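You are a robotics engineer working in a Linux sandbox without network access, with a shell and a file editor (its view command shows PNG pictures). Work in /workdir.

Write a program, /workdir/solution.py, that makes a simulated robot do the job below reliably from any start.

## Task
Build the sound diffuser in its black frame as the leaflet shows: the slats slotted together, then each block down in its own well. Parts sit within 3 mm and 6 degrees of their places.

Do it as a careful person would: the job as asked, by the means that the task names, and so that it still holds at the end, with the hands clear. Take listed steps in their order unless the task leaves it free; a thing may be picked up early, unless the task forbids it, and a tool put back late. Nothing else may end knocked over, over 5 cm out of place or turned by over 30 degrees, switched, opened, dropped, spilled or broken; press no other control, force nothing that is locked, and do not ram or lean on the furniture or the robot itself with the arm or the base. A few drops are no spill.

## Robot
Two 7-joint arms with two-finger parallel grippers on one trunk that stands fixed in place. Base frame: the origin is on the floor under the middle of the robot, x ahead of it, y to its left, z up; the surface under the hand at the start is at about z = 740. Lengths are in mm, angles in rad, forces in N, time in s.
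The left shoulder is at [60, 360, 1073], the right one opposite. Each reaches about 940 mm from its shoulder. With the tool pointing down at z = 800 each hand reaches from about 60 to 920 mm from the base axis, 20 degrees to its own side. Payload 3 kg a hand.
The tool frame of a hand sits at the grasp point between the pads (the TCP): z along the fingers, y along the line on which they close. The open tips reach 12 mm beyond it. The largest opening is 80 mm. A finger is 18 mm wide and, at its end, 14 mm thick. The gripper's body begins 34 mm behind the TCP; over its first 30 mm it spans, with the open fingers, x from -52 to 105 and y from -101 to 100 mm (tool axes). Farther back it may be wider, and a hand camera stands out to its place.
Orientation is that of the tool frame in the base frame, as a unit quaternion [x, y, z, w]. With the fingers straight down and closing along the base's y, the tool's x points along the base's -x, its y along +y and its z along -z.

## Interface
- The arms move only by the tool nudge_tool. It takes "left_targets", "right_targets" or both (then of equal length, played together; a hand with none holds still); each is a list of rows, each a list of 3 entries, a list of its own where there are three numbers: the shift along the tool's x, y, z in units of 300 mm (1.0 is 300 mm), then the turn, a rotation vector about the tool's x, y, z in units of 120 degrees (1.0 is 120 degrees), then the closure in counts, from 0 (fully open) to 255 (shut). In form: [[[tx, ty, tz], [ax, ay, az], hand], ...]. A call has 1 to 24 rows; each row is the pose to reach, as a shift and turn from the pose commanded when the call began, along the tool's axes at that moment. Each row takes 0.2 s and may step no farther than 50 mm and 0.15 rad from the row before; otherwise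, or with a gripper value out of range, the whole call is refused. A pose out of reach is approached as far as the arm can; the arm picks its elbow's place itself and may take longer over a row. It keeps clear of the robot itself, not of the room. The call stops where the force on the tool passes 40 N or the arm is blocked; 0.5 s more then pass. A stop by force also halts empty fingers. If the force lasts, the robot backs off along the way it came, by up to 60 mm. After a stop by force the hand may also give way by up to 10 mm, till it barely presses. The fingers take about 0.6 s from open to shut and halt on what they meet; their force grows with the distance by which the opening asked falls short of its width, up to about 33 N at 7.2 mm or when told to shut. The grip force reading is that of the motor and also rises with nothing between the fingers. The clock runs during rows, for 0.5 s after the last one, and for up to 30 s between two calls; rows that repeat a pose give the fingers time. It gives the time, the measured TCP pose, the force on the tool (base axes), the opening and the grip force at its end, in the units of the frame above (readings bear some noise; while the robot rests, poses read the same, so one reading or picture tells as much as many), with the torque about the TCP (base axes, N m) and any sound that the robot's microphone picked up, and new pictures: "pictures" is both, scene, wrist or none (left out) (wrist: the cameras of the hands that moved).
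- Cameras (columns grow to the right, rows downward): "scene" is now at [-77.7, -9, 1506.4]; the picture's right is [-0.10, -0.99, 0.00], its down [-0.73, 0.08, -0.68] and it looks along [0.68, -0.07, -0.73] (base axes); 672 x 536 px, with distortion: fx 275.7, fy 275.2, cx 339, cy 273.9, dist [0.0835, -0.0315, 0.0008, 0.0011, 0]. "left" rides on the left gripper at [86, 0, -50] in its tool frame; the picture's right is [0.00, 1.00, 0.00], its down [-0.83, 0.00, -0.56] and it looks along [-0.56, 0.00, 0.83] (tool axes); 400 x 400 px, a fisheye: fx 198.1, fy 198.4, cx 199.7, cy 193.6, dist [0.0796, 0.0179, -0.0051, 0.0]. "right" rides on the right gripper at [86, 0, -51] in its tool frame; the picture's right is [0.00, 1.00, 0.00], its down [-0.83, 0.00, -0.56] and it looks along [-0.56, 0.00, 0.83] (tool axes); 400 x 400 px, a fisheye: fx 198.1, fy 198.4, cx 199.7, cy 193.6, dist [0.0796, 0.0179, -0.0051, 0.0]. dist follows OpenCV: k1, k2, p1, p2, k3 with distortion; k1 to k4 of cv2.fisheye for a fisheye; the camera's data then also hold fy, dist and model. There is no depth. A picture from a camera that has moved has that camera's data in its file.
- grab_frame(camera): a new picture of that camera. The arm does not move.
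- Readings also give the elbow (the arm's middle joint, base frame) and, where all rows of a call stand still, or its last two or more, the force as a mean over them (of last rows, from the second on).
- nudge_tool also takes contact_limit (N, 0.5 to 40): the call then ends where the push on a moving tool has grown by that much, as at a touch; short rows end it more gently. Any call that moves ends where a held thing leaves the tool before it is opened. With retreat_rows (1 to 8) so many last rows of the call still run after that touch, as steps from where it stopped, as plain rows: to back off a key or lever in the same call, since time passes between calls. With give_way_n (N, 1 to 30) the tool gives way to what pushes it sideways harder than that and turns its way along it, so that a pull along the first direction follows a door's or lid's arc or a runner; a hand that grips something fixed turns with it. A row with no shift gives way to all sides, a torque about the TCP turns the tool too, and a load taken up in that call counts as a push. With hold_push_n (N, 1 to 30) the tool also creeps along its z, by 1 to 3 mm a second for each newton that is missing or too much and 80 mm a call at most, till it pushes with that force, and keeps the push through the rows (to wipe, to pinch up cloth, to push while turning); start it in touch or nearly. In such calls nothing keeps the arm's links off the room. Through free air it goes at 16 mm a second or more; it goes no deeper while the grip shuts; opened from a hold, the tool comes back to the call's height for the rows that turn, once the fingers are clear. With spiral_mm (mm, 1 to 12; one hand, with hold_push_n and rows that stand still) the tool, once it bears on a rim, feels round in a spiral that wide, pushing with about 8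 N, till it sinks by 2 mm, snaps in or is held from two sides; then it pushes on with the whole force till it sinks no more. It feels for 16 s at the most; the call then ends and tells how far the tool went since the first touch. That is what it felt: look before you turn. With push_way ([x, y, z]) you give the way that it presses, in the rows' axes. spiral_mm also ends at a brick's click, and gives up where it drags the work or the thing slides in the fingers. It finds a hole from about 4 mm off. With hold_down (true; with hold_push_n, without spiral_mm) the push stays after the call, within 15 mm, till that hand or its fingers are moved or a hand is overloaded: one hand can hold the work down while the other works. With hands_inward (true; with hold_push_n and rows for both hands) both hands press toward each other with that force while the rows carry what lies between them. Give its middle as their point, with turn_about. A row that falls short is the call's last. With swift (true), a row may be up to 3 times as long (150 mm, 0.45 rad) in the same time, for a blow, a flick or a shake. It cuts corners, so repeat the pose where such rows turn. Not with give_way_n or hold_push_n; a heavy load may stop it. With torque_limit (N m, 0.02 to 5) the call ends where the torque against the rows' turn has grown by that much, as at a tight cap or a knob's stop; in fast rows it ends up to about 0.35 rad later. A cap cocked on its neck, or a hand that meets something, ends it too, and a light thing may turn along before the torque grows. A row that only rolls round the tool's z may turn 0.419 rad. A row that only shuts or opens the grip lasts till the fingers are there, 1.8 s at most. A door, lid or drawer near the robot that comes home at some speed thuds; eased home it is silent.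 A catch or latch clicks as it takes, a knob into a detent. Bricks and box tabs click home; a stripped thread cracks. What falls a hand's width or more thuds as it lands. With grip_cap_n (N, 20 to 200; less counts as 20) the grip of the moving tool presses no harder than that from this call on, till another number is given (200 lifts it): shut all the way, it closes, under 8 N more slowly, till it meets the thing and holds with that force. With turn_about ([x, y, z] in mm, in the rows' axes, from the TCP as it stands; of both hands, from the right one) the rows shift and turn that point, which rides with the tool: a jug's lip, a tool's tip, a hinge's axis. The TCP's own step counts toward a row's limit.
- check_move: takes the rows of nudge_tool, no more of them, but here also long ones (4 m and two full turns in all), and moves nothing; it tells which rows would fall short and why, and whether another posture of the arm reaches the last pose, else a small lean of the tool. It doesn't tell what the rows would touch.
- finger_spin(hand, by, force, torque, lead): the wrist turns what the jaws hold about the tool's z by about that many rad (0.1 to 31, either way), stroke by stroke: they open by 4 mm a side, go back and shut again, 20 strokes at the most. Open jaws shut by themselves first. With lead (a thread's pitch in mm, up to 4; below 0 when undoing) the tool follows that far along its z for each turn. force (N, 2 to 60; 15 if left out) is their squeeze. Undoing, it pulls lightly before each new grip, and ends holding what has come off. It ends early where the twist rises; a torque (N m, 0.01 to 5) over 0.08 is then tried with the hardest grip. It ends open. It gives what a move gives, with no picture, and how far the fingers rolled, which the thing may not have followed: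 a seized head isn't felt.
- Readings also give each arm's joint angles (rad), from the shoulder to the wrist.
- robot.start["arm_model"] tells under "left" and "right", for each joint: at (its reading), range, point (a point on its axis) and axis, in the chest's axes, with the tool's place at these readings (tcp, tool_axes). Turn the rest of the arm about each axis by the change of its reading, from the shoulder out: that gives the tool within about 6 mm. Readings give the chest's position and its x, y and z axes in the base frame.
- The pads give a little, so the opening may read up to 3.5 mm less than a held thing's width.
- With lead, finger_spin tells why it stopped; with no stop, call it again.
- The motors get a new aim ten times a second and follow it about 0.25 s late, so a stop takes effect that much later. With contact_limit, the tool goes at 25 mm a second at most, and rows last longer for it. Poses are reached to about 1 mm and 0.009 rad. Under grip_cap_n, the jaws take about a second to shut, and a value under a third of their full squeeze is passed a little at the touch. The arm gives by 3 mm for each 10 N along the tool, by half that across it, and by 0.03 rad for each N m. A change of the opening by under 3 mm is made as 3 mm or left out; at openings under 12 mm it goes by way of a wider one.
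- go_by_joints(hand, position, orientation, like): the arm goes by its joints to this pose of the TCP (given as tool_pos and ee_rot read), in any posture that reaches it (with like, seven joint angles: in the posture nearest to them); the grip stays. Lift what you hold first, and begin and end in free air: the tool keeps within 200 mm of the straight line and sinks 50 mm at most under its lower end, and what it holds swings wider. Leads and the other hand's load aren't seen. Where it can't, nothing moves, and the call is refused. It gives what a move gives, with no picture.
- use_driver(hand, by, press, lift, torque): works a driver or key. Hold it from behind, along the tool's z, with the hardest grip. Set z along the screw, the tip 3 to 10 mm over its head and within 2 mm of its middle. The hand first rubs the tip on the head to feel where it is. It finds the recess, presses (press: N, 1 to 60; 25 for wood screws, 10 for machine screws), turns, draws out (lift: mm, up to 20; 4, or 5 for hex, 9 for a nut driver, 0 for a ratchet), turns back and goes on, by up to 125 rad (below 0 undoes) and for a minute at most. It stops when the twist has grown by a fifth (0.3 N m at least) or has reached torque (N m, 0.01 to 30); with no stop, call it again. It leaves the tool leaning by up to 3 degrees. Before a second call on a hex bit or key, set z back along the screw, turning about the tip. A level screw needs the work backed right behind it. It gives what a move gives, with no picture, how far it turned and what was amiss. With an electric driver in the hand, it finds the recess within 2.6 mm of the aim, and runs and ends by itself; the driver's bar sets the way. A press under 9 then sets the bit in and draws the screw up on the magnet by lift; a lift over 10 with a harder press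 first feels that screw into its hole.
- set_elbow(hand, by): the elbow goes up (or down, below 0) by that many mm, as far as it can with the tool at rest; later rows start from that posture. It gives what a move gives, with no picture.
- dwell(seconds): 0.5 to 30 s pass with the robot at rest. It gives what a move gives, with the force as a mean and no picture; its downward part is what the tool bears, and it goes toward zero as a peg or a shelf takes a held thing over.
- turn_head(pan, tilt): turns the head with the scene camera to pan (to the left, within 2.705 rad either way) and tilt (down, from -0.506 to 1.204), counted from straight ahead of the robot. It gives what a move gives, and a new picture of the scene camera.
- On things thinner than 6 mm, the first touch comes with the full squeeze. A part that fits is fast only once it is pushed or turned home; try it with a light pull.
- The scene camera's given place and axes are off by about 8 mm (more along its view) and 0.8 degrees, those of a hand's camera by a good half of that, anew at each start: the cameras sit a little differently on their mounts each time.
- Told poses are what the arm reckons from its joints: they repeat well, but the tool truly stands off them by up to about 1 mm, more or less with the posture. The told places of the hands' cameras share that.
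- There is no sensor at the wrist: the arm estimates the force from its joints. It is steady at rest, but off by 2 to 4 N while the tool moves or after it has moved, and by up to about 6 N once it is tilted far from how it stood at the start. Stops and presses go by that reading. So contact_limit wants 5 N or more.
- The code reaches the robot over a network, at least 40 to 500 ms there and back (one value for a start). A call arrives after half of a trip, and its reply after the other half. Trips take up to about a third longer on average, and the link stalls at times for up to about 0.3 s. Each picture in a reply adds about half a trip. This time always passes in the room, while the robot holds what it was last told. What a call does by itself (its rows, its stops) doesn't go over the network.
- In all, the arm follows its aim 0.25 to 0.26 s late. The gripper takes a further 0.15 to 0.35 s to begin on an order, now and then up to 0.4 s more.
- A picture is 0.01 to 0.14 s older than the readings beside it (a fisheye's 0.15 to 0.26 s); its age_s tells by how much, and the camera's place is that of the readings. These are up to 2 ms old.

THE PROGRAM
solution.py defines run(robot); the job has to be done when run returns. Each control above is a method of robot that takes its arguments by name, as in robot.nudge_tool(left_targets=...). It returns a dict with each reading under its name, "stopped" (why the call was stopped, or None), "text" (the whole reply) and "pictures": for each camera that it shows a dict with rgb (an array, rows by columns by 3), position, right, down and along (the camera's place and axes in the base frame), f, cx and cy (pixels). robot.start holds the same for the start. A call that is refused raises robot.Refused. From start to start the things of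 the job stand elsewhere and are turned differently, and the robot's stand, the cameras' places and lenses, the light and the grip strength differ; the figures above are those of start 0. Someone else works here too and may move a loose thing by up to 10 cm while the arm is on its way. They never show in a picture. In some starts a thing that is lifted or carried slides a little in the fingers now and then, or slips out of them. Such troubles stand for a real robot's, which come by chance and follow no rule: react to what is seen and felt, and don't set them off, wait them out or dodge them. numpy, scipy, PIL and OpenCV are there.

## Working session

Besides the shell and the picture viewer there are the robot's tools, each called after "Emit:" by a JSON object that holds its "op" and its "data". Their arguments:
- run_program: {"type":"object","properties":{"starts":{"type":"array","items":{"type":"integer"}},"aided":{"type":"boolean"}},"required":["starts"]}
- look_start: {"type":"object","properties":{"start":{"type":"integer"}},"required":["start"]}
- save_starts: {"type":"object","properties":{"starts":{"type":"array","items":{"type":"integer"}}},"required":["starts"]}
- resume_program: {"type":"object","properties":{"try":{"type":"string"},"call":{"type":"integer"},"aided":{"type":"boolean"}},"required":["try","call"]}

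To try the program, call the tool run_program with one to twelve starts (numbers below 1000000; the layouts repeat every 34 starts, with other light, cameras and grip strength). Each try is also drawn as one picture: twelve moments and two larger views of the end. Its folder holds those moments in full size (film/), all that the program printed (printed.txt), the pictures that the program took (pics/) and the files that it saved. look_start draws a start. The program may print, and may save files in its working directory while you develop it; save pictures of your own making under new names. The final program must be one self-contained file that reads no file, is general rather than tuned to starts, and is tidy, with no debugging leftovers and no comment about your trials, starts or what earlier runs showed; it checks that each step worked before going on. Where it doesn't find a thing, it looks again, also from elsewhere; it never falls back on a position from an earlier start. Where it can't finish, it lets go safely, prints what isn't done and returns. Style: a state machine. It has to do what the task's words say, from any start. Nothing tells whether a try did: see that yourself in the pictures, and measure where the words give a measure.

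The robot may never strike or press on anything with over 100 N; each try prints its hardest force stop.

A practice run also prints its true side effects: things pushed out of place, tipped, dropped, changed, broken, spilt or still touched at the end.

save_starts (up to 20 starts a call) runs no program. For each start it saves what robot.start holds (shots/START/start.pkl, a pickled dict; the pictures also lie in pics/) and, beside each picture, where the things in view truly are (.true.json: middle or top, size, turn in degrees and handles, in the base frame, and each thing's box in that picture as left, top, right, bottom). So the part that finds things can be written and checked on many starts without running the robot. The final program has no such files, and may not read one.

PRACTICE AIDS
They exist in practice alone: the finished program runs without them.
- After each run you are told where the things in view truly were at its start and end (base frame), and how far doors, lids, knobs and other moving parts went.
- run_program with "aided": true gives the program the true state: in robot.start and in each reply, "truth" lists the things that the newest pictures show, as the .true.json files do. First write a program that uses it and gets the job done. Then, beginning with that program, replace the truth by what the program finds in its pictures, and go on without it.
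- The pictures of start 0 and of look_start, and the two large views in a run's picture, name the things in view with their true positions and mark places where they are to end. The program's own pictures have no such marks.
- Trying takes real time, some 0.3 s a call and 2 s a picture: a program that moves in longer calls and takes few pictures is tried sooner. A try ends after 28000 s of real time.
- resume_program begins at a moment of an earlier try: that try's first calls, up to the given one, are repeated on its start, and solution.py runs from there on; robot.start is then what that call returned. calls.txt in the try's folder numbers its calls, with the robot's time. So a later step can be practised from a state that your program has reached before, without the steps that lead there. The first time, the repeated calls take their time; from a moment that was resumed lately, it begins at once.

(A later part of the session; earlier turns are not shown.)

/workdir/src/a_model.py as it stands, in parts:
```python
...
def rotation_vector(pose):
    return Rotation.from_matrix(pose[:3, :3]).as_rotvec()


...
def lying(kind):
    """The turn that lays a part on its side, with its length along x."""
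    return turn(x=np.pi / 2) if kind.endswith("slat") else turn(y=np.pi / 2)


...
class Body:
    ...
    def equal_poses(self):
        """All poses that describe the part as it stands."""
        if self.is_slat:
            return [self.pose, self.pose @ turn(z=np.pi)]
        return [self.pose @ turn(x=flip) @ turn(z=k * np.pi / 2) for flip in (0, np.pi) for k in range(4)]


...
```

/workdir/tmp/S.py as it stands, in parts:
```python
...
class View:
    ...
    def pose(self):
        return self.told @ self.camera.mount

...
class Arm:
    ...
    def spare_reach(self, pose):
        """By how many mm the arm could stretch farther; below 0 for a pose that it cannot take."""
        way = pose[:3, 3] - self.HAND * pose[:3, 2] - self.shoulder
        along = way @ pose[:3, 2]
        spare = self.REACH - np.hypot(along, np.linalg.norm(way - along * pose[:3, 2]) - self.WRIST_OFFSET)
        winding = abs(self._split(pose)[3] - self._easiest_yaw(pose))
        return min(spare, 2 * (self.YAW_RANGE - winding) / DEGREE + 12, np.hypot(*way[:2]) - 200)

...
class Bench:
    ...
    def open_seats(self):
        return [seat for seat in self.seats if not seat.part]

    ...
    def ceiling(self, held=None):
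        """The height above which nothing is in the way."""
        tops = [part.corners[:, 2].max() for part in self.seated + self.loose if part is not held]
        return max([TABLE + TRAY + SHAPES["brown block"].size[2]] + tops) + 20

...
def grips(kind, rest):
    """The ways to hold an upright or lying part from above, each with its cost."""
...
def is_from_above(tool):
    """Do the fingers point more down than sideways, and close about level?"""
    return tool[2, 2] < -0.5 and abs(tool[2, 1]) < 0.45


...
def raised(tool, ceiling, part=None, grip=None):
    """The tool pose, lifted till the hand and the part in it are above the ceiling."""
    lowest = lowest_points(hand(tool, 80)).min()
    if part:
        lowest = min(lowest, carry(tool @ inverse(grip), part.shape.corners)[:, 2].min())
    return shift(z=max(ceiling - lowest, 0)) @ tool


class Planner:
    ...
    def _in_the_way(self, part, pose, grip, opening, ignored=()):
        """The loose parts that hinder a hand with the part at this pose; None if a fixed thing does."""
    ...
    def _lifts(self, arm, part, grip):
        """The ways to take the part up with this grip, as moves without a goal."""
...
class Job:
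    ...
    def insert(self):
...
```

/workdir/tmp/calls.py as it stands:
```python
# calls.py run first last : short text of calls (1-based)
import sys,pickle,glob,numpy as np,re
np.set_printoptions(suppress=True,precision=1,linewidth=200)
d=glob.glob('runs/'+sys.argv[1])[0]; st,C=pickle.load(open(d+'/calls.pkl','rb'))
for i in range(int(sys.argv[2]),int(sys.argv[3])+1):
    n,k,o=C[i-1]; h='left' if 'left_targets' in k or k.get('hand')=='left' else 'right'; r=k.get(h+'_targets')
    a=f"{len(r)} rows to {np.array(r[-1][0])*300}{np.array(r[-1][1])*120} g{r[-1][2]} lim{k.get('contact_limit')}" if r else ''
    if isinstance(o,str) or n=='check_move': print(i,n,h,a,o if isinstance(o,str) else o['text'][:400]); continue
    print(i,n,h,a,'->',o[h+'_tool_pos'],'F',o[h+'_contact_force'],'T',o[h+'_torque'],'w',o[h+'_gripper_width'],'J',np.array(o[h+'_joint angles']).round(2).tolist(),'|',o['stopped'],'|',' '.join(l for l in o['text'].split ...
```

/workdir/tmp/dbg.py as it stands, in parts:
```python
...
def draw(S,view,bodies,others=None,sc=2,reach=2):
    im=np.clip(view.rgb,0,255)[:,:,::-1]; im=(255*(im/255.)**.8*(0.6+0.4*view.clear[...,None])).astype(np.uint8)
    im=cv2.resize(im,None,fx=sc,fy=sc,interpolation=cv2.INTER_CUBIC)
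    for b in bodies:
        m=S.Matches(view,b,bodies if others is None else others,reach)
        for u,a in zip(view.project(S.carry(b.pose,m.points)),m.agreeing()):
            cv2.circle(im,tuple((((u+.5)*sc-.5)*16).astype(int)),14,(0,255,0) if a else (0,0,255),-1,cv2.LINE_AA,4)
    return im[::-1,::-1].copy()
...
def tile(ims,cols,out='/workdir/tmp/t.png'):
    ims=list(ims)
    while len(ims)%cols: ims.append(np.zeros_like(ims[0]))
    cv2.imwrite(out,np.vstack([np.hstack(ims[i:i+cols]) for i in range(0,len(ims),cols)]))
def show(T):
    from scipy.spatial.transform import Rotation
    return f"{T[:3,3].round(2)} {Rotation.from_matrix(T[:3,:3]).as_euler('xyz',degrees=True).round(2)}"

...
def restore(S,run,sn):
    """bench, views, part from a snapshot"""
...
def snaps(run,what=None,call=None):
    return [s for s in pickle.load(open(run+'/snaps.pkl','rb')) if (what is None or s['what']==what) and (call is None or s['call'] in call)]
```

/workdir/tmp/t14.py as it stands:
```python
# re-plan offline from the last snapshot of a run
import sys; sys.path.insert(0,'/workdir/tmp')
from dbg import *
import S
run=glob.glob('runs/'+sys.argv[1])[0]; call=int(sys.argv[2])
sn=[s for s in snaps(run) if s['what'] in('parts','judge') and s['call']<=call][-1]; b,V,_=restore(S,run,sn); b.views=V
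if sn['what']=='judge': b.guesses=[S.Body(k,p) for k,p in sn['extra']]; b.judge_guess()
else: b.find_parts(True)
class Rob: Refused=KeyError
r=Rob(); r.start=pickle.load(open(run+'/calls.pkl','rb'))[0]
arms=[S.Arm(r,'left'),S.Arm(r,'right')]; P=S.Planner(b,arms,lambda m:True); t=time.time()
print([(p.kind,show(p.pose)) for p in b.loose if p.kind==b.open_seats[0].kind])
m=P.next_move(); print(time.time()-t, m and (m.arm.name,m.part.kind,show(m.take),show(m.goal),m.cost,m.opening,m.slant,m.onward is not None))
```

```bash
cd /workdir && python3 tmp/calls.py 016_start46 111 116 | cut -c1-260 | sed 's/J \[[^]]*\]//; s/| left joints.*//'; echo; python3 tmp/calls.py 016_start46 155 168 | cut -c1-260 | sed 's/J \[[^]]*\]//; s/| left joints.*//'; grep -v "block \[" runs/016_start46/log.txt | sed -n '/^#152 /,$p' | cut -c1-200 | head -50
```

```text
111 nudge_tool left 1 rows to [0.2 0.1 0. ][-0.1  0.   0.1] g112 limNone -> [668.3, 158.3, 881.3] F [-1.9, 0.7, 1.0] T [-0.1, -0.31, -0.1] w 45.1  | None 
112 nudge_tool left 5 rows to [ -0.4   0.  136.6][0. 0. 0.] g112 lim6 -> [668.5, 158.4, 756.3] F [-0.4, 0.6, -0.1] T [-0.21, -0.12, -0.05] w 45.1  | stopped in row 5 (left hand): the force on the tool changed by as
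113 nudge_tool left 1 rows to [ 0.  -0.  -0.6][ 0. -0.  0.] g112 limNone -> [668.6, 158.4, 756.3] F [-0.4, 0.4, -0.1] T [-0.22, -0.13, -0.05] w 45.1  | None 
114 nudge_tool left 2 rows to [0. 0. 0.][0. 0. 0.] g255 limNone -> [668.7, 158.6, 757.3] F [-0.3, 0.0, -0.4] T [0.0, -0.02, -0.11] w 25.9  | None 
115 nudge_tool left 5 rows to [   0.3   -0.  -124.8][-0. -0.  0.] g255 limNone -> [668.6, 158.1, 801.0] F [-1.0, -0.6, -0.3] T [-0.01, 0.02, 0.02] w 15.9  | stopped in row 2 (left hand): the held thing left the too
116 nudge_tool left 2 rows to [0. 0. 0.][0. 0. 0.] g112 limNone -> [668.8, 158.4, 800.7] F [-0.9, -1.2, 1.1] T [0.09, -0.17, 0.02] w 44.6  | None 

155 nudge_tool left 1 rows to [0.2 0.1 0.1][ 0.  0. -0.] g112 limNone -> [668.7, 150.8, 881.7] F [-0.9, 0.5, 0.3] T [-0.09, -0.23, -0.06] w 45.0  | None 
156 nudge_tool left 5 rows to [ -0.6   0.  135.1][0. 0. 0.] g112 lim6 -> [669.5, 151.0, 756.5] F [-0.9, 1.1, 0.6] T [0.02, -0.08, 0.05] w 45.0  | stopped in row 5 (left hand): the force on the tool changed by as muc
157 nudge_tool left 1 rows to [ 0.  -0.  -0.8][-0. -0.  0.] g112 limNone -> [668.6, 151.2, 757.4] F [-0.6, 0.9, -0.8] T [-0.14, 0.02, 0.2] w 45.0  | None 
158 nudge_tool left 2 rows to [0. 0. 0.][0. 0. 0.] g255 limNone -> [668.5, 151.2, 757.6] F [-0.8, 0.9, 0.0] T [-0.13, -0.03, 0.15] w 25.7  | None 
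159 nudge_tool left 5 rows to [   0.6   -0.  -124.8][ 0. -0.  0.] g255 limNone -> [668.7, 151.4, 881.7] F [-1.6, 0.0, -1.5] T [-0.11, -0.1, 0.04] w 4.5  | None 
160 nudge_tool left 16 rows to [249.8   4.7   1.4][  0.2  -0.2 -89.7] g255 limNone -> [672.2, 401.1, 881.7] F [-1.0, -0.9, 0.7] T [0.06, -0.17, -0.09] w 4.2  | None 
161 nudge_tool left 1 rows to [ 0. -0.  0.][ 0.  -0.  -0.1] g255 limNone -> [672.3, 401.0, 881.7] F [-1.1, -1.0, 0.6] T [0.07, -0.17, -0.09] w 4.2  | None 
162 nudge_tool left 3 rows to [  0.   0. 119.][0. 0. 0.] g255 lim8 -> [673.1, 400.5, 768.6] F [-1.3, -1.6, -0.3] T [0.16, -0.09, -0.13] w 4.2  | stopped in row 3 (left hand): the force on the tool changed by as much 
163 nudge_tool left 5 rows to [  -0.    0. -113.][ 0. -0.  0.] g255 limNone -> [672.3, 401.3, 881.1] F [1.2, -1.5, -0.6] T [0.09, 0.12, 0.04] w 4.2  | None 
164 nudge_tool left 4 rows to [ 0.  -0.1 -0.1][ 0.  -0.  -0.1] g255 limNone -> [672.5, 401.0, 881.1] F [0.7, -1.4, -0.6] T [0.14, -0.04, 0.02] w 4.2  | None 
165 nudge_tool left 1 rows to [0. 0. 0.][0. 0. 0.] g255 limNone -> [672.5, 401.0, 881.2] F [0.7, -1.4, -0.6] T [0.13, -0.02, 0.03] w 4.2  | None 
166 nudge_tool left 3 rows to [  0.   0. 119.][0. 0. 0.] g255 lim8 -> [672.6, 400.7, 768.6] F [-0.1, -0.1, 2.0] T [-0.01, -0.06, -0.01] w 4.2  | stopped in row 3 (left hand): the force on the tool changed by as much
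167 nudge_tool left 2 rows to [0. 0. 0.][0. 0. 0.] g134 limNone -> [672.7, 400.5, 768.6] F [-0.1, -0.3, 2.0] T [-0.01, -0.03, -0.01] w 38.1  | None 
168 nudge_tool left 3 rows to [  0.  24. -15.][ 0. -0.  0.] g134 lim8 -> [672.0, 424.3, 783.1] F [-0.5, -0.7, 0.1] T [0.08, -0.14, -0.02] w 38.1  | None 
#152 t584 LOOK_CLOSER
#152 t584 PLAN
== left aside long slat from [668.9 151.  751.7][127.4   0.3 -89.7] to [672.2 401.1 742.5][90.  0.  0.] grip [ 0. 10.  0.][-90.   0.   0.] cost 13.9 open 45 slant -37
#153 t584 APPROACH
   examine long slat 0.74 moved [-0.2  0.1 -0.2][-0.  0. -0.]
#154 t588 GRASP
   touch 6 STOP short of end [ 0.6 -0.2 10.6] F [-0.9, 1.1, 0.6] T [0.02, -0.08, 0.05]
   width 25.7
#158 t599 CARRY
#160 t606 SET_DOWN
   touch 8 STOP short of end [ 0.9 -0.6  6.1] F [-1.3, -1.6, -0.3] T [0.16, -0.09, -0.13]
!!! TROUBLE there is no room for the long slat
#162 t613 RECOVER
#162 t613 CARRY
#164 t618 SET_DOWN
   touch 8 STOP short of end [ 0.4 -0.4  6.1] F [-0.1, -0.1, 2.0] T [-0.01, -0.06, -0.01]
#166 t625 RELEASE
#167 t627 TIP_OVER
   touch 8 free short of end [-0.2 -0.8 -0.4] F [-0.5, -0.7, 0.1] T [0.08, -0.14, -0.02]
#168 t630 RECOVER
#169 t631 SURVEY
   joints left [-57.2, 463.9, 1360.0]
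   frame 0.85 [ 611.5 -139.9  739.4][0.1 0.  0.3]
   parts 
      short slat [610.8 154.8 756.4][ 0.   0.  90.4] 0.80 
      short slat [539.1 154.5 756.8][ 0.2 -0.  90.3] 0.78 
      short slat [574.8 155.  756.8][ 0.1 -0.  90.1] 0.83 
      missing {'long slat': 1, 'short slat': 1}
   cpu 55
#179 t661 LOOK_CLOSER
   guess long slat [468.3 -77.2 805.5][90.  -0.  85.9] 0.42 of 55
   judged 0.06 [] missing {'long slat': 1, 'short slat': 1}
#181 t699 LOOK_CLOSER
   guess long slat [ 630.5 -168.5  817.2][-0.   0.  89.3] 0.36 of 50
   judged 0.13 [] missing {'long slat': 1, 'short slat': 1}
#183 t708 LOOK_CLOSER
   guess long slat [ 629.7 -105.   837.1][-0.   0.  90.3] 0.35 of 49
   judged 0.15 [] missing {'long slat': 1, 'short slat': 1}
#185 t717 LOOK_CLOSER
   guess long slat [587.2  -2.  742.1][90.  -0.  -0.1] 0.35 of 48
   judged 0.2 [] missing {'long slat': 1, 'short slat': 1}
#187 t726 LOOK_CLOSER
   guess long slat [443.8 -32.7 845.5][90.   0.  84.7] 0.34 of 45
   judged 0.07 [] missing {'long slat': 1, 'short slat': 1}
#189 t735 LOOK_CLOSER
#189 t735 SURVEY
   joints right [-41.1, -358.9, 1384.0]
   frame 0.89 [ 610.  -139.6  739.8][ 0.1  0.  -0. ]
   parts 
      short slat [610.6 154.9 757.5][ 0.  -0.  90.3] 0.90 
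```

```bash
cd /workdir && rm -f tmp/t.png; cat > tmp/t19.py <<'E'
# show the views of a snapshot: RUN what call idx...
import sys; sys.path.insert(0,'/workdir/tmp')
from dbg import *
import S
ims=[]
for a in sys.argv[1:]:
    run,what,call,*idx=a.split(','); run='runs/'+run
    sn=[s for s in snaps(run) if s['what']==what and s['call']<=int(call)][-1]; b,V,_=restore(S,run,sn)
    for i in idx:
        v=V[int(i)]; im=draw(S,v,[p for p in b.loose if p.is_slat],b.bodies,sc=2.5); ims.append(im[330:930,200:800])
tile(ims,3)
E
python3 tmp/t19.py 016_start46,parts,180,0,1 016_start46,judge,210,-1 016_start50,parts,121,0,1 016_start53,parts,68,0
```

```text
(no output)
```

View /workdir/tmp/t.png

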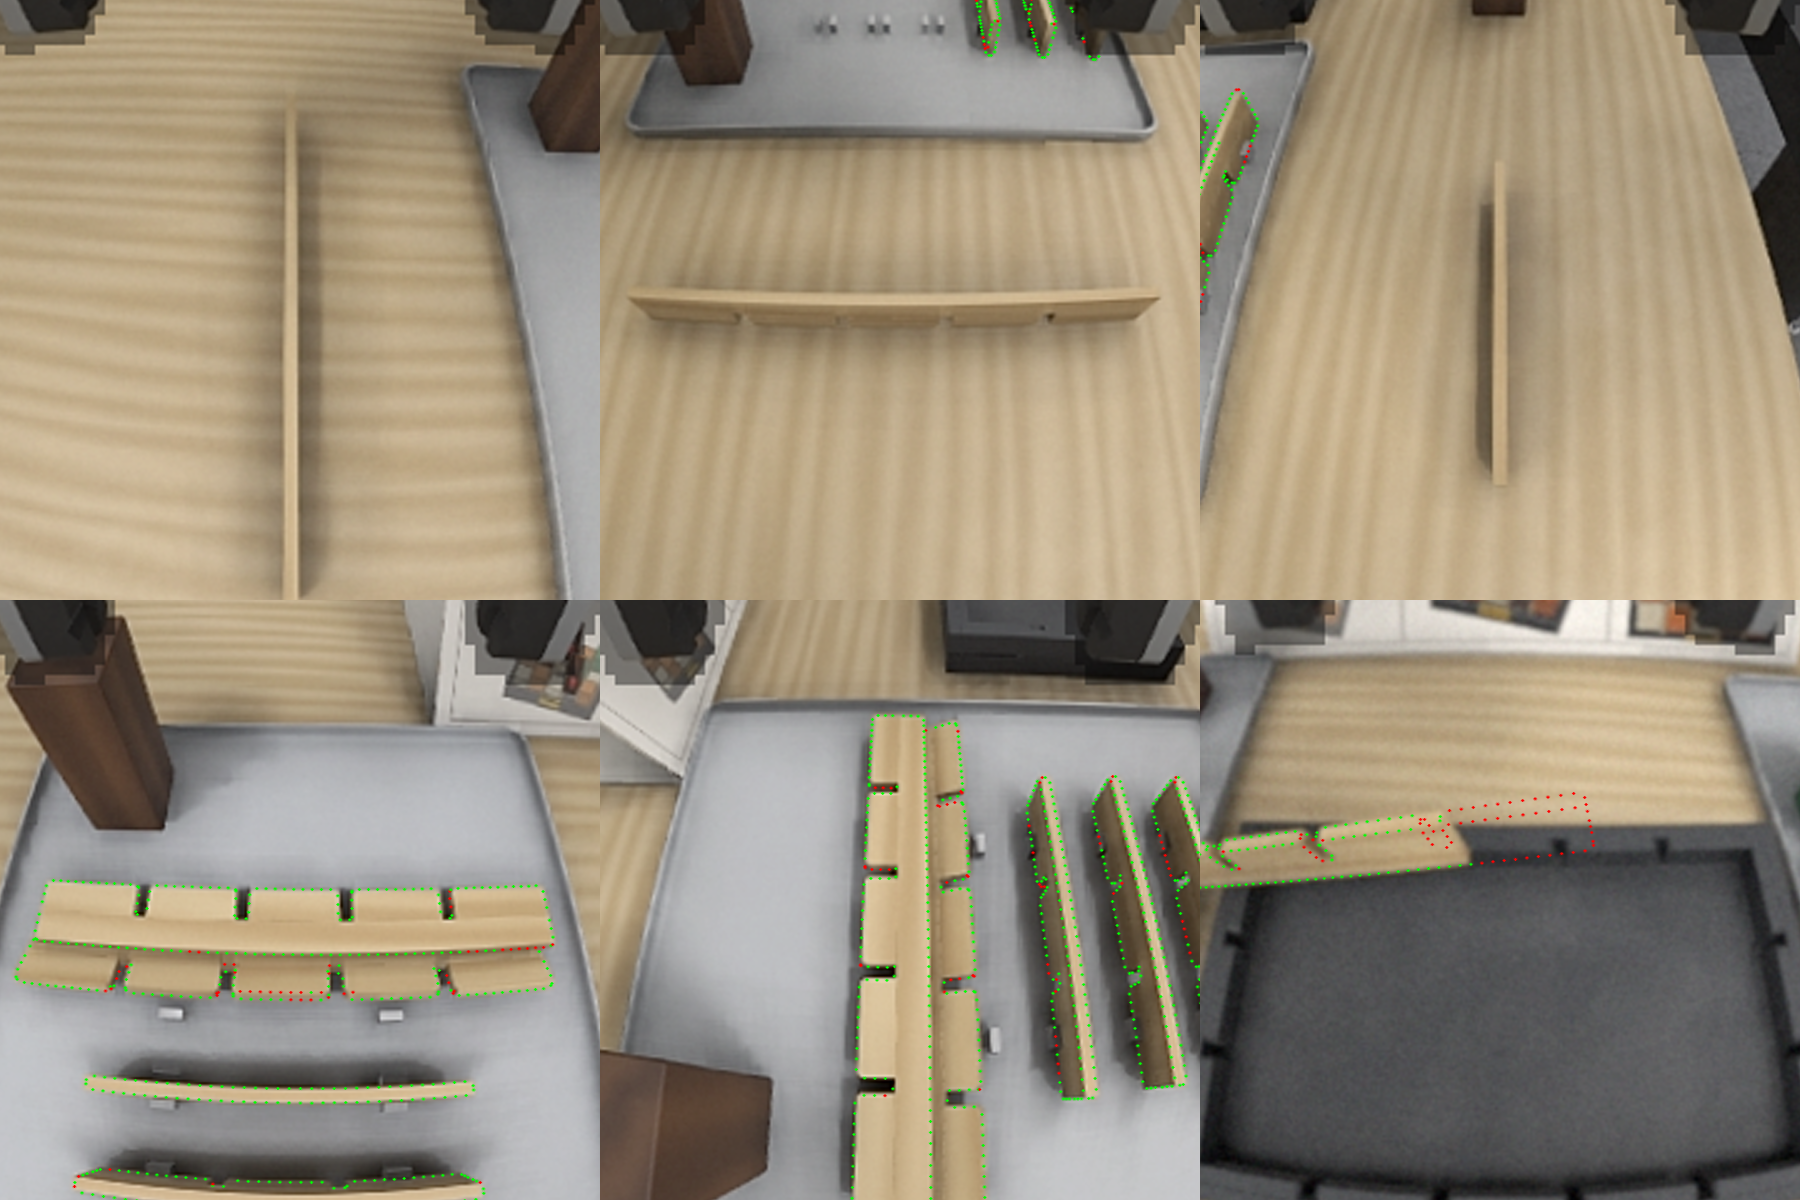

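```bash
cd /workdir && cat > tmp/t20.py <<'E'
import sys; sys.argv=['',sys.argv[1],sys.argv[2]]
src=open('/workdir/tmp/t14.py').read().split('m=P.next_move')[0]; exec(src)
b.holders=[S.Body('holder',p) for k,p in [s for s in snaps(run) if s['what']=='examine'][0]['loose'] if 'slat' in k]
P.ceiling=b.ceiling()
part=[p for p in b.loose if p.kind==b.open_seats[0].kind][0]
print([(p.kind,p.pose[:3,3].round()) for p in b.loose if 'brown' in p.kind])
rest=S.UPRIGHT if part.is_upright else S.lying(part.kind)
L=[l for c,g in S.grips(part.kind,rest) for a in arms for l in P._lifts(a,part,g)]
print(len(L))
for l in sorted(L,key=lambda l:l.cost+12*len(l.blockers))[:6]: print(l.arm.name,show(l.take),round(l.cost,1),l.opening,[(p.kind,p.pose[:2,3].round()) for p in l.blockers])
for c,g in S.grips(part.kind,rest):
    for st in part.equal_poses():
        T=st@g
        if S.is_from_above(T) and arms[0].spare_reach(T)>-15 and abs(S.rotation_vector(T@S.DOWN)[2]+1.57)<1: print(show(T),round(arms[0].spare_reach(T)),round(arms[0].spare_reach(S.raised(T,P.ceiling,part,g))),P._in_the_way(part,st,g,36) is not None)
E
python3 tmp/t20.py 016_start61 94
```

```text
[('long slat', '[850.94 157.57 745.5 ] [-90.02  -0.01  91.66]')]
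[('brown block', array([888., 154., 795.])), ('brown block', array([888.,  75., 795.])), ('brown block', array([449.,   0., 790.]))]
0
[850.93 157.57 757.42] [179.98  14.99  91.65] -7 3 True
[850.93 157.57 756.88] [179.98   9.99  91.66] -10 -1 True
[850.93 157.57 756.24] [179.98   4.99  91.66] -13 -5 True
[849.63 202.55 757.43] [179.98  14.99  91.65] 2 12 False
[849.63 202.55 756.89] [179.98   9.99  91.66] 0 9 False
[849.63 202.55 756.25] [179.98   4.99  91.66] -3 5 False
[849.63 202.55 755.51] [179.98  -0.01  91.66] -7 2 False
[849.63 202.55 756.25] [179.98  -5.01  91.66] -11 -3 False
[848.33 247.53 757.45] [179.98  14.99  91.65] 8 18 True
[848.33 247.53 756.91] [179.98   9.99  91.66] 7 16 True
[848.33 247.53 756.26] [179.98   4.99  91.66] 5 13 True
[848.33 247.53 755.53] [179.98  -0.01  91.66] 2 10 True
[848.33 247.53 756.26] [179.98  -5.01  91.66] -1 7 True
[848.33 247.53 756.91] [179.98 -10.01  91.66] -5 3 True
[848.33 247.53 757.45] [179.98 -15.01  91.66] -9 -1 True
```

```bash
cd /workdir && grep -v "block \[" runs/016_start43/log.txt | sed -n '/^#162 /,/^#233/p' | cut -c1-200 | grep -v "^      \(short\|long\) slat \[\(5\|6\)" | head -70;  python3 tmp/calls.py 016_start43 302 318 | cut -c1-300 | sed 's/| left joints.*//; s/| right joints.*//; s/T \[[^]]*\]//'
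```

```text
#162 t528 LOOK_CLOSER
#162 t528 PLAN
   joints left [-58.0, 486.9, 1350.1]
   cpu 4
== right aside short slat from [604.2  62.5 774.4][ 87.8 -12.1  96.2] to [ 389.3 -460.   742.5][90.  0. 90.] grip [45. 10.  0.][-90.   0.   0.] cost 4.5 open 48 slant 0
#165 t537 APPROACH
   examine short slat 0.9 moved [ 1.3 -0.1  0.9][ 0.   0.1 -0. ]
#166 t542 GRASP
   touch 6 free short of end [-0.6 -0.5 -0.6] F [-0.6, -1.1, 1.9] T [-0.09, -0.04, 0.18]
   width 27.0
#170 t550 CARRY
   grip 0.39 part moved in tool [ 4.1 -0.3 -6.8][ 0.   1.2 -0.3]
#172 t556 SET_DOWN
   touch 8 free short of end [0.4 0.1 0.4] F [0.3, -1.1, 0.3] T [-0.03, 0.0, 0.1]
   touch 6 STOP short of end [-0.  -0.4  9.7] F [0.0, -1.8, 1.3] T [0.09, -0.07, 0.17]
!!! TROUBLE there is no room for the short slat
#175 t564 RECOVER
#175 t564 CARRY
   grip 0.73 part moved in tool [-5.5  0.5 -1.5][-0.  -1.  -0.2]
#177 t572 SET_DOWN
   touch 8 free short of end [ 1.1 -0.2 -0.3] F [-0.6, -3.0, 1.3] T [0.12, -0.08, 0.1]
   touch 6 free short of end [ 1.5 -0.1  2.2] F [-2.3, -2.3, 4.6] T [-0.12, -0.05, 0.07]
#180 t580 RELEASE
#182 t584 RECOVER
#182 t584 SURVEY
   frame 0.83 [609.1 -41.2 739.9][-0.   0.1 -0. ]
   parts 
      missing {}
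#191 t610 LOOK_CLOSER
#191 t610 PLAN
   joints left [-57.9, 485.9, 1350.0]
   cpu 4
== right aside short slat from [606.   62.9 774.7][ 87.8 -12.   95.6] to [ 389.9 -460.4  742.5][90.  0. 90.] grip [45. 10.  0.][-90.   0.   0.] cost 4.5 open 48 slant 0
#194 t618 APPROACH
   examine short slat 0.9 moved [ 1.  -0.2  0.4][ 0.  0. -0.]
#195 t623 GRASP
   touch 6 free short of end [ 0.  -0.2  0.3] F [-1.2, -2.1, 0.2] T [0.03, 0.0, 0.25]
   width 26.7
#199 t631 CARRY
   grip 0.48 part moved in tool [ 0.9  0.1 -6.7][-0.  -3.4 -0. ]
#201 t637 SET_DOWN
   touch 8 free short of end [ 0.8 -0.2  0.2] F [0.2, -0.3, -0.1] T [-0.01, 0.05, 0.19]
   touch 6 STOP short of end [-0.  -0.7 10.3] F [-0.7, 0.4, 0.1] T [-0.29, -0.15, 0.12]
!!! TROUBLE there is no room for the short slat
#204 t645 RECOVER
#204 t645 CARRY
   grip 0.8 part moved in tool [-1.8 -0.2  0.7][-0.   0.6  0. ]
#206 t653 SET_DOWN
   touch 8 free short of end [0.6 0.1 0.4] F [-0.6, -1.2, 0.5] T [-0.06, -0.1, 0.17]
   touch 6 STOP short of end [0.4 0.5 2.8] F [-0.7, -1.3, 0.9] T [-0.02, 0.06, 0.14]
#209 t661 RELEASE
#211 t664 RECOVER
#211 t664 SURVEY
   frame 0.83 [609.6 -41.3 739.7][-0.  0.  0.]
   parts 
      missing {}
#220 t691 LOOK_CLOSER
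#220 t691 PLAN
   joints left [-58.0, 484.0, 1350.9]
   cpu 4
== right aside short slat from [605.3  63.6 775.2][ 87.8 -12.   94.8] to [ 390.4 -460.5  742.5][90.  0. 90.] grip [45. 10.  0.][-90.   0.   0.] cost 4.5 open 48 slant 0
#223 t700 APPROACH
   examine short slat 0.93 moved [ 1.5 -1.   1.4][ 0.1  0.4 -0. ]
#224 t705 GRASP
   touch 6 free short of end [0.  0.7 0.4] F [-1.3, -2.2, 1.1] T [0.02, -0.11, 0.26]
   width 27.0
#228 t713 CARRY
   grip 0.47 part moved in tool [ 1.6  0.1 -2.1][-0.   0.7  0.1]
#230 t719 SET_DOWN
   touch 8 free short of end [-0.2 -0.  -0.2] F [0.4, -1.8, 0.3] T [0.07, 0.0, 0.3]
302 nudge_tool right 6 rows to [   0.     0.  -128.1][ 0. -0. -0.] g255 limNone -> [390.7, -501.8, 880.5] F [0.4, -0.8, -2.3]  w 26.7 J [0.22, -0.2, -0.68, 2.84, -0.28, 0.47, -1.77] | None 
303 nudge_tool right 22 rows to [-496.1 -169.8 -105. ][ 35.1 -35.4 -85.4] g255 limNone -> [564.0, -6.6, 987.0] F [0.0, -6.0, -0.1]  w 26.7 J [2.41, -0.66, -1.83, 2.22, 0.21, 0.37, -2.93] | None 
304 nudge_tool right 1 rows to [-1.9  0.2 -1.4][-0.   0.1  0.1] g255 limNone -> [562.6, -7.6, 988.2] F [0.2, -5.2, -0.1]  w 26.7 J [2.4, -0.66, -1.83, 2.22, 0.21, 0.37, -2.93] | None 
305 nudge_tool left 22 rows to [ -42.3 -268.5  -22.2][-41.3 -24.2 115.4] g159 limNone -> [441.8, 171.3, 1043.6] F [-0.9, -0.2, -1.8]  w 30.4 J [0.93, -0.57, -0.49, 2.8, -1.3, 0.53, -0.63] | None 
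306 nudge_tool left 11 rows to [-106.7   89.3   61.8][-28.2 -21.2  29.9] g159 limNone -> [497.0, 33.1, 1012.0] F [0.5, 1.5, -2.7]  w 30.4 J [2.14, -0.52, -1.62, 2.34, -2.52, 0.15, -0.15] | None 
307 nudge_tool left 1 rows to [ 0.  0. 40.][ 0.   0.  -0.1] g159 lim8 -> [519.7, 9.4, 988.5] F [0.0, -1.5, -3.5]  w 30.4 J [2.36, -0.6, -1.8, 2.25, -2.52, 0.21, -0.19] | None 
308 nudge_tool left 2 rows to [0. 0. 0.][0. 0. 0.] g255 limNone -> [519.6, 9.3, 988.7] F [-0.3, -1.8, -2.5]  w 4.3 J [2.35, -0.6, -1.8, 2.25, -2.52, 0.21, -0.19] | None 
309 nudge_tool right 2 rows to [0. 0. 0.][0. 0. 0.] g102 limNone -> [562.5, -7.7, 987.8] F [-0.2, -3.9, 0.0]  w 47.7 J [2.4, -0.66, -1.83, 2.22, 0.21, 0.37, -2.93] | None 
310 nudge_tool right 2 rows to [  0.   0. -70.][-0. -0.  0.] g102 limNone -> [561.9, -57.2, 1037.1] F [0.3, -3.2, 0.2]  w 47.7 J [2.12, -0.6, -1.62, 2.27, 0.23, 0.51, -2.95] | None 
311 nudge_tool right 22 rows to [-115.   200.4 -183.7][-17.5  62.4 112.5] g102 limNone -> [446.8, -329.3, 1025.4] F [0.5, -0.8, 0.3]  w 47.7 J [0.14, -0.52, -0.02, 2.75, -0.23, 0.76, -0.62] | None 
312 nudge_tool right 9 rows to [116.5 -28.9  11.7][-12.   6.  52.] g102 limNone -> [400.5, -439.8, 1019.9] F [-0.2, -0.9, -0.5]  w 47.7 J [-0.12, -0.56, -0.12, 2.76, -0.08, 0.95, -0.18] | None 
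313 nudge_tool left 12 rows to [-12.   18.6 172.8][36.8 -0.2 26. ] g255 limNone -> [605.2, -103.7, 900.8] F [0.2, -0.5, -1.8]  w 4.3 J [2.86, -1.52, -1.61, 1.81, -2.14, 1.47, -1.57] | None | left hand out of reach, approached as far as the arm can: row 9 (row 9: joint 1 at its 
314 nudge_tool left 4 rows to [1.2 4.4 5.5][1.6 0.1 1. ] g255 limNone -> [606.2, -103.7, 900.5] F [-1.0, -0.6, -1.1]  w 4.3 J [2.86, -1.61, -1.56, 1.81, -2.21, 1.53, -1.61] | None | left hand out of reach, approached as far as the arm can: row 1 (row 1: joint 1 at its end (1 is
315 nudge_tool left 22 rows to [-122.2 -460.3  -97.9][  90.9    2.8 -129.9] g255 limNone -> [451.0, 356.6, 897.9] F [1.8, -0.9, 1.9]  w 4.3 J [1.85, -1.4, -1.55, 2.21, -1.09, 2.01, 0.6] | None 
316 nudge_tool left 6 rows to [34.6 50.9 25. ][ 12.5   0.  -17.6] g255 limNone -> [429.2, 420.0, 897.5] F [1.2, -1.8, 1.7]  w 4.3 J [1.6, -1.43, -1.55, 2.25, -1.03, 1.96, 0.78] | None 
317 nudge_tool left 1 rows to [-0.3  0.  -0.1][-0.1 -0.   0. ] g255 limNone -> [430.6, 420.1, 897.4] F [0.4, -1.7, 1.7]  w 4.3 J [1.6, -1.43, -1.55, 2.25, -1.03, 1.96, 0.78] | None 
318 nudge_tool left 3 rows to [-68.3   0.   97.5][0. 0. 0.] g255 lim8 -> [430.3, 421.0, 778.4] F [1.1, -0.8, 3.0]  w 4.3 J [1.66, -1.45, -1.82, 2.23, -1.22, 1.76, 0.72] | None 
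```

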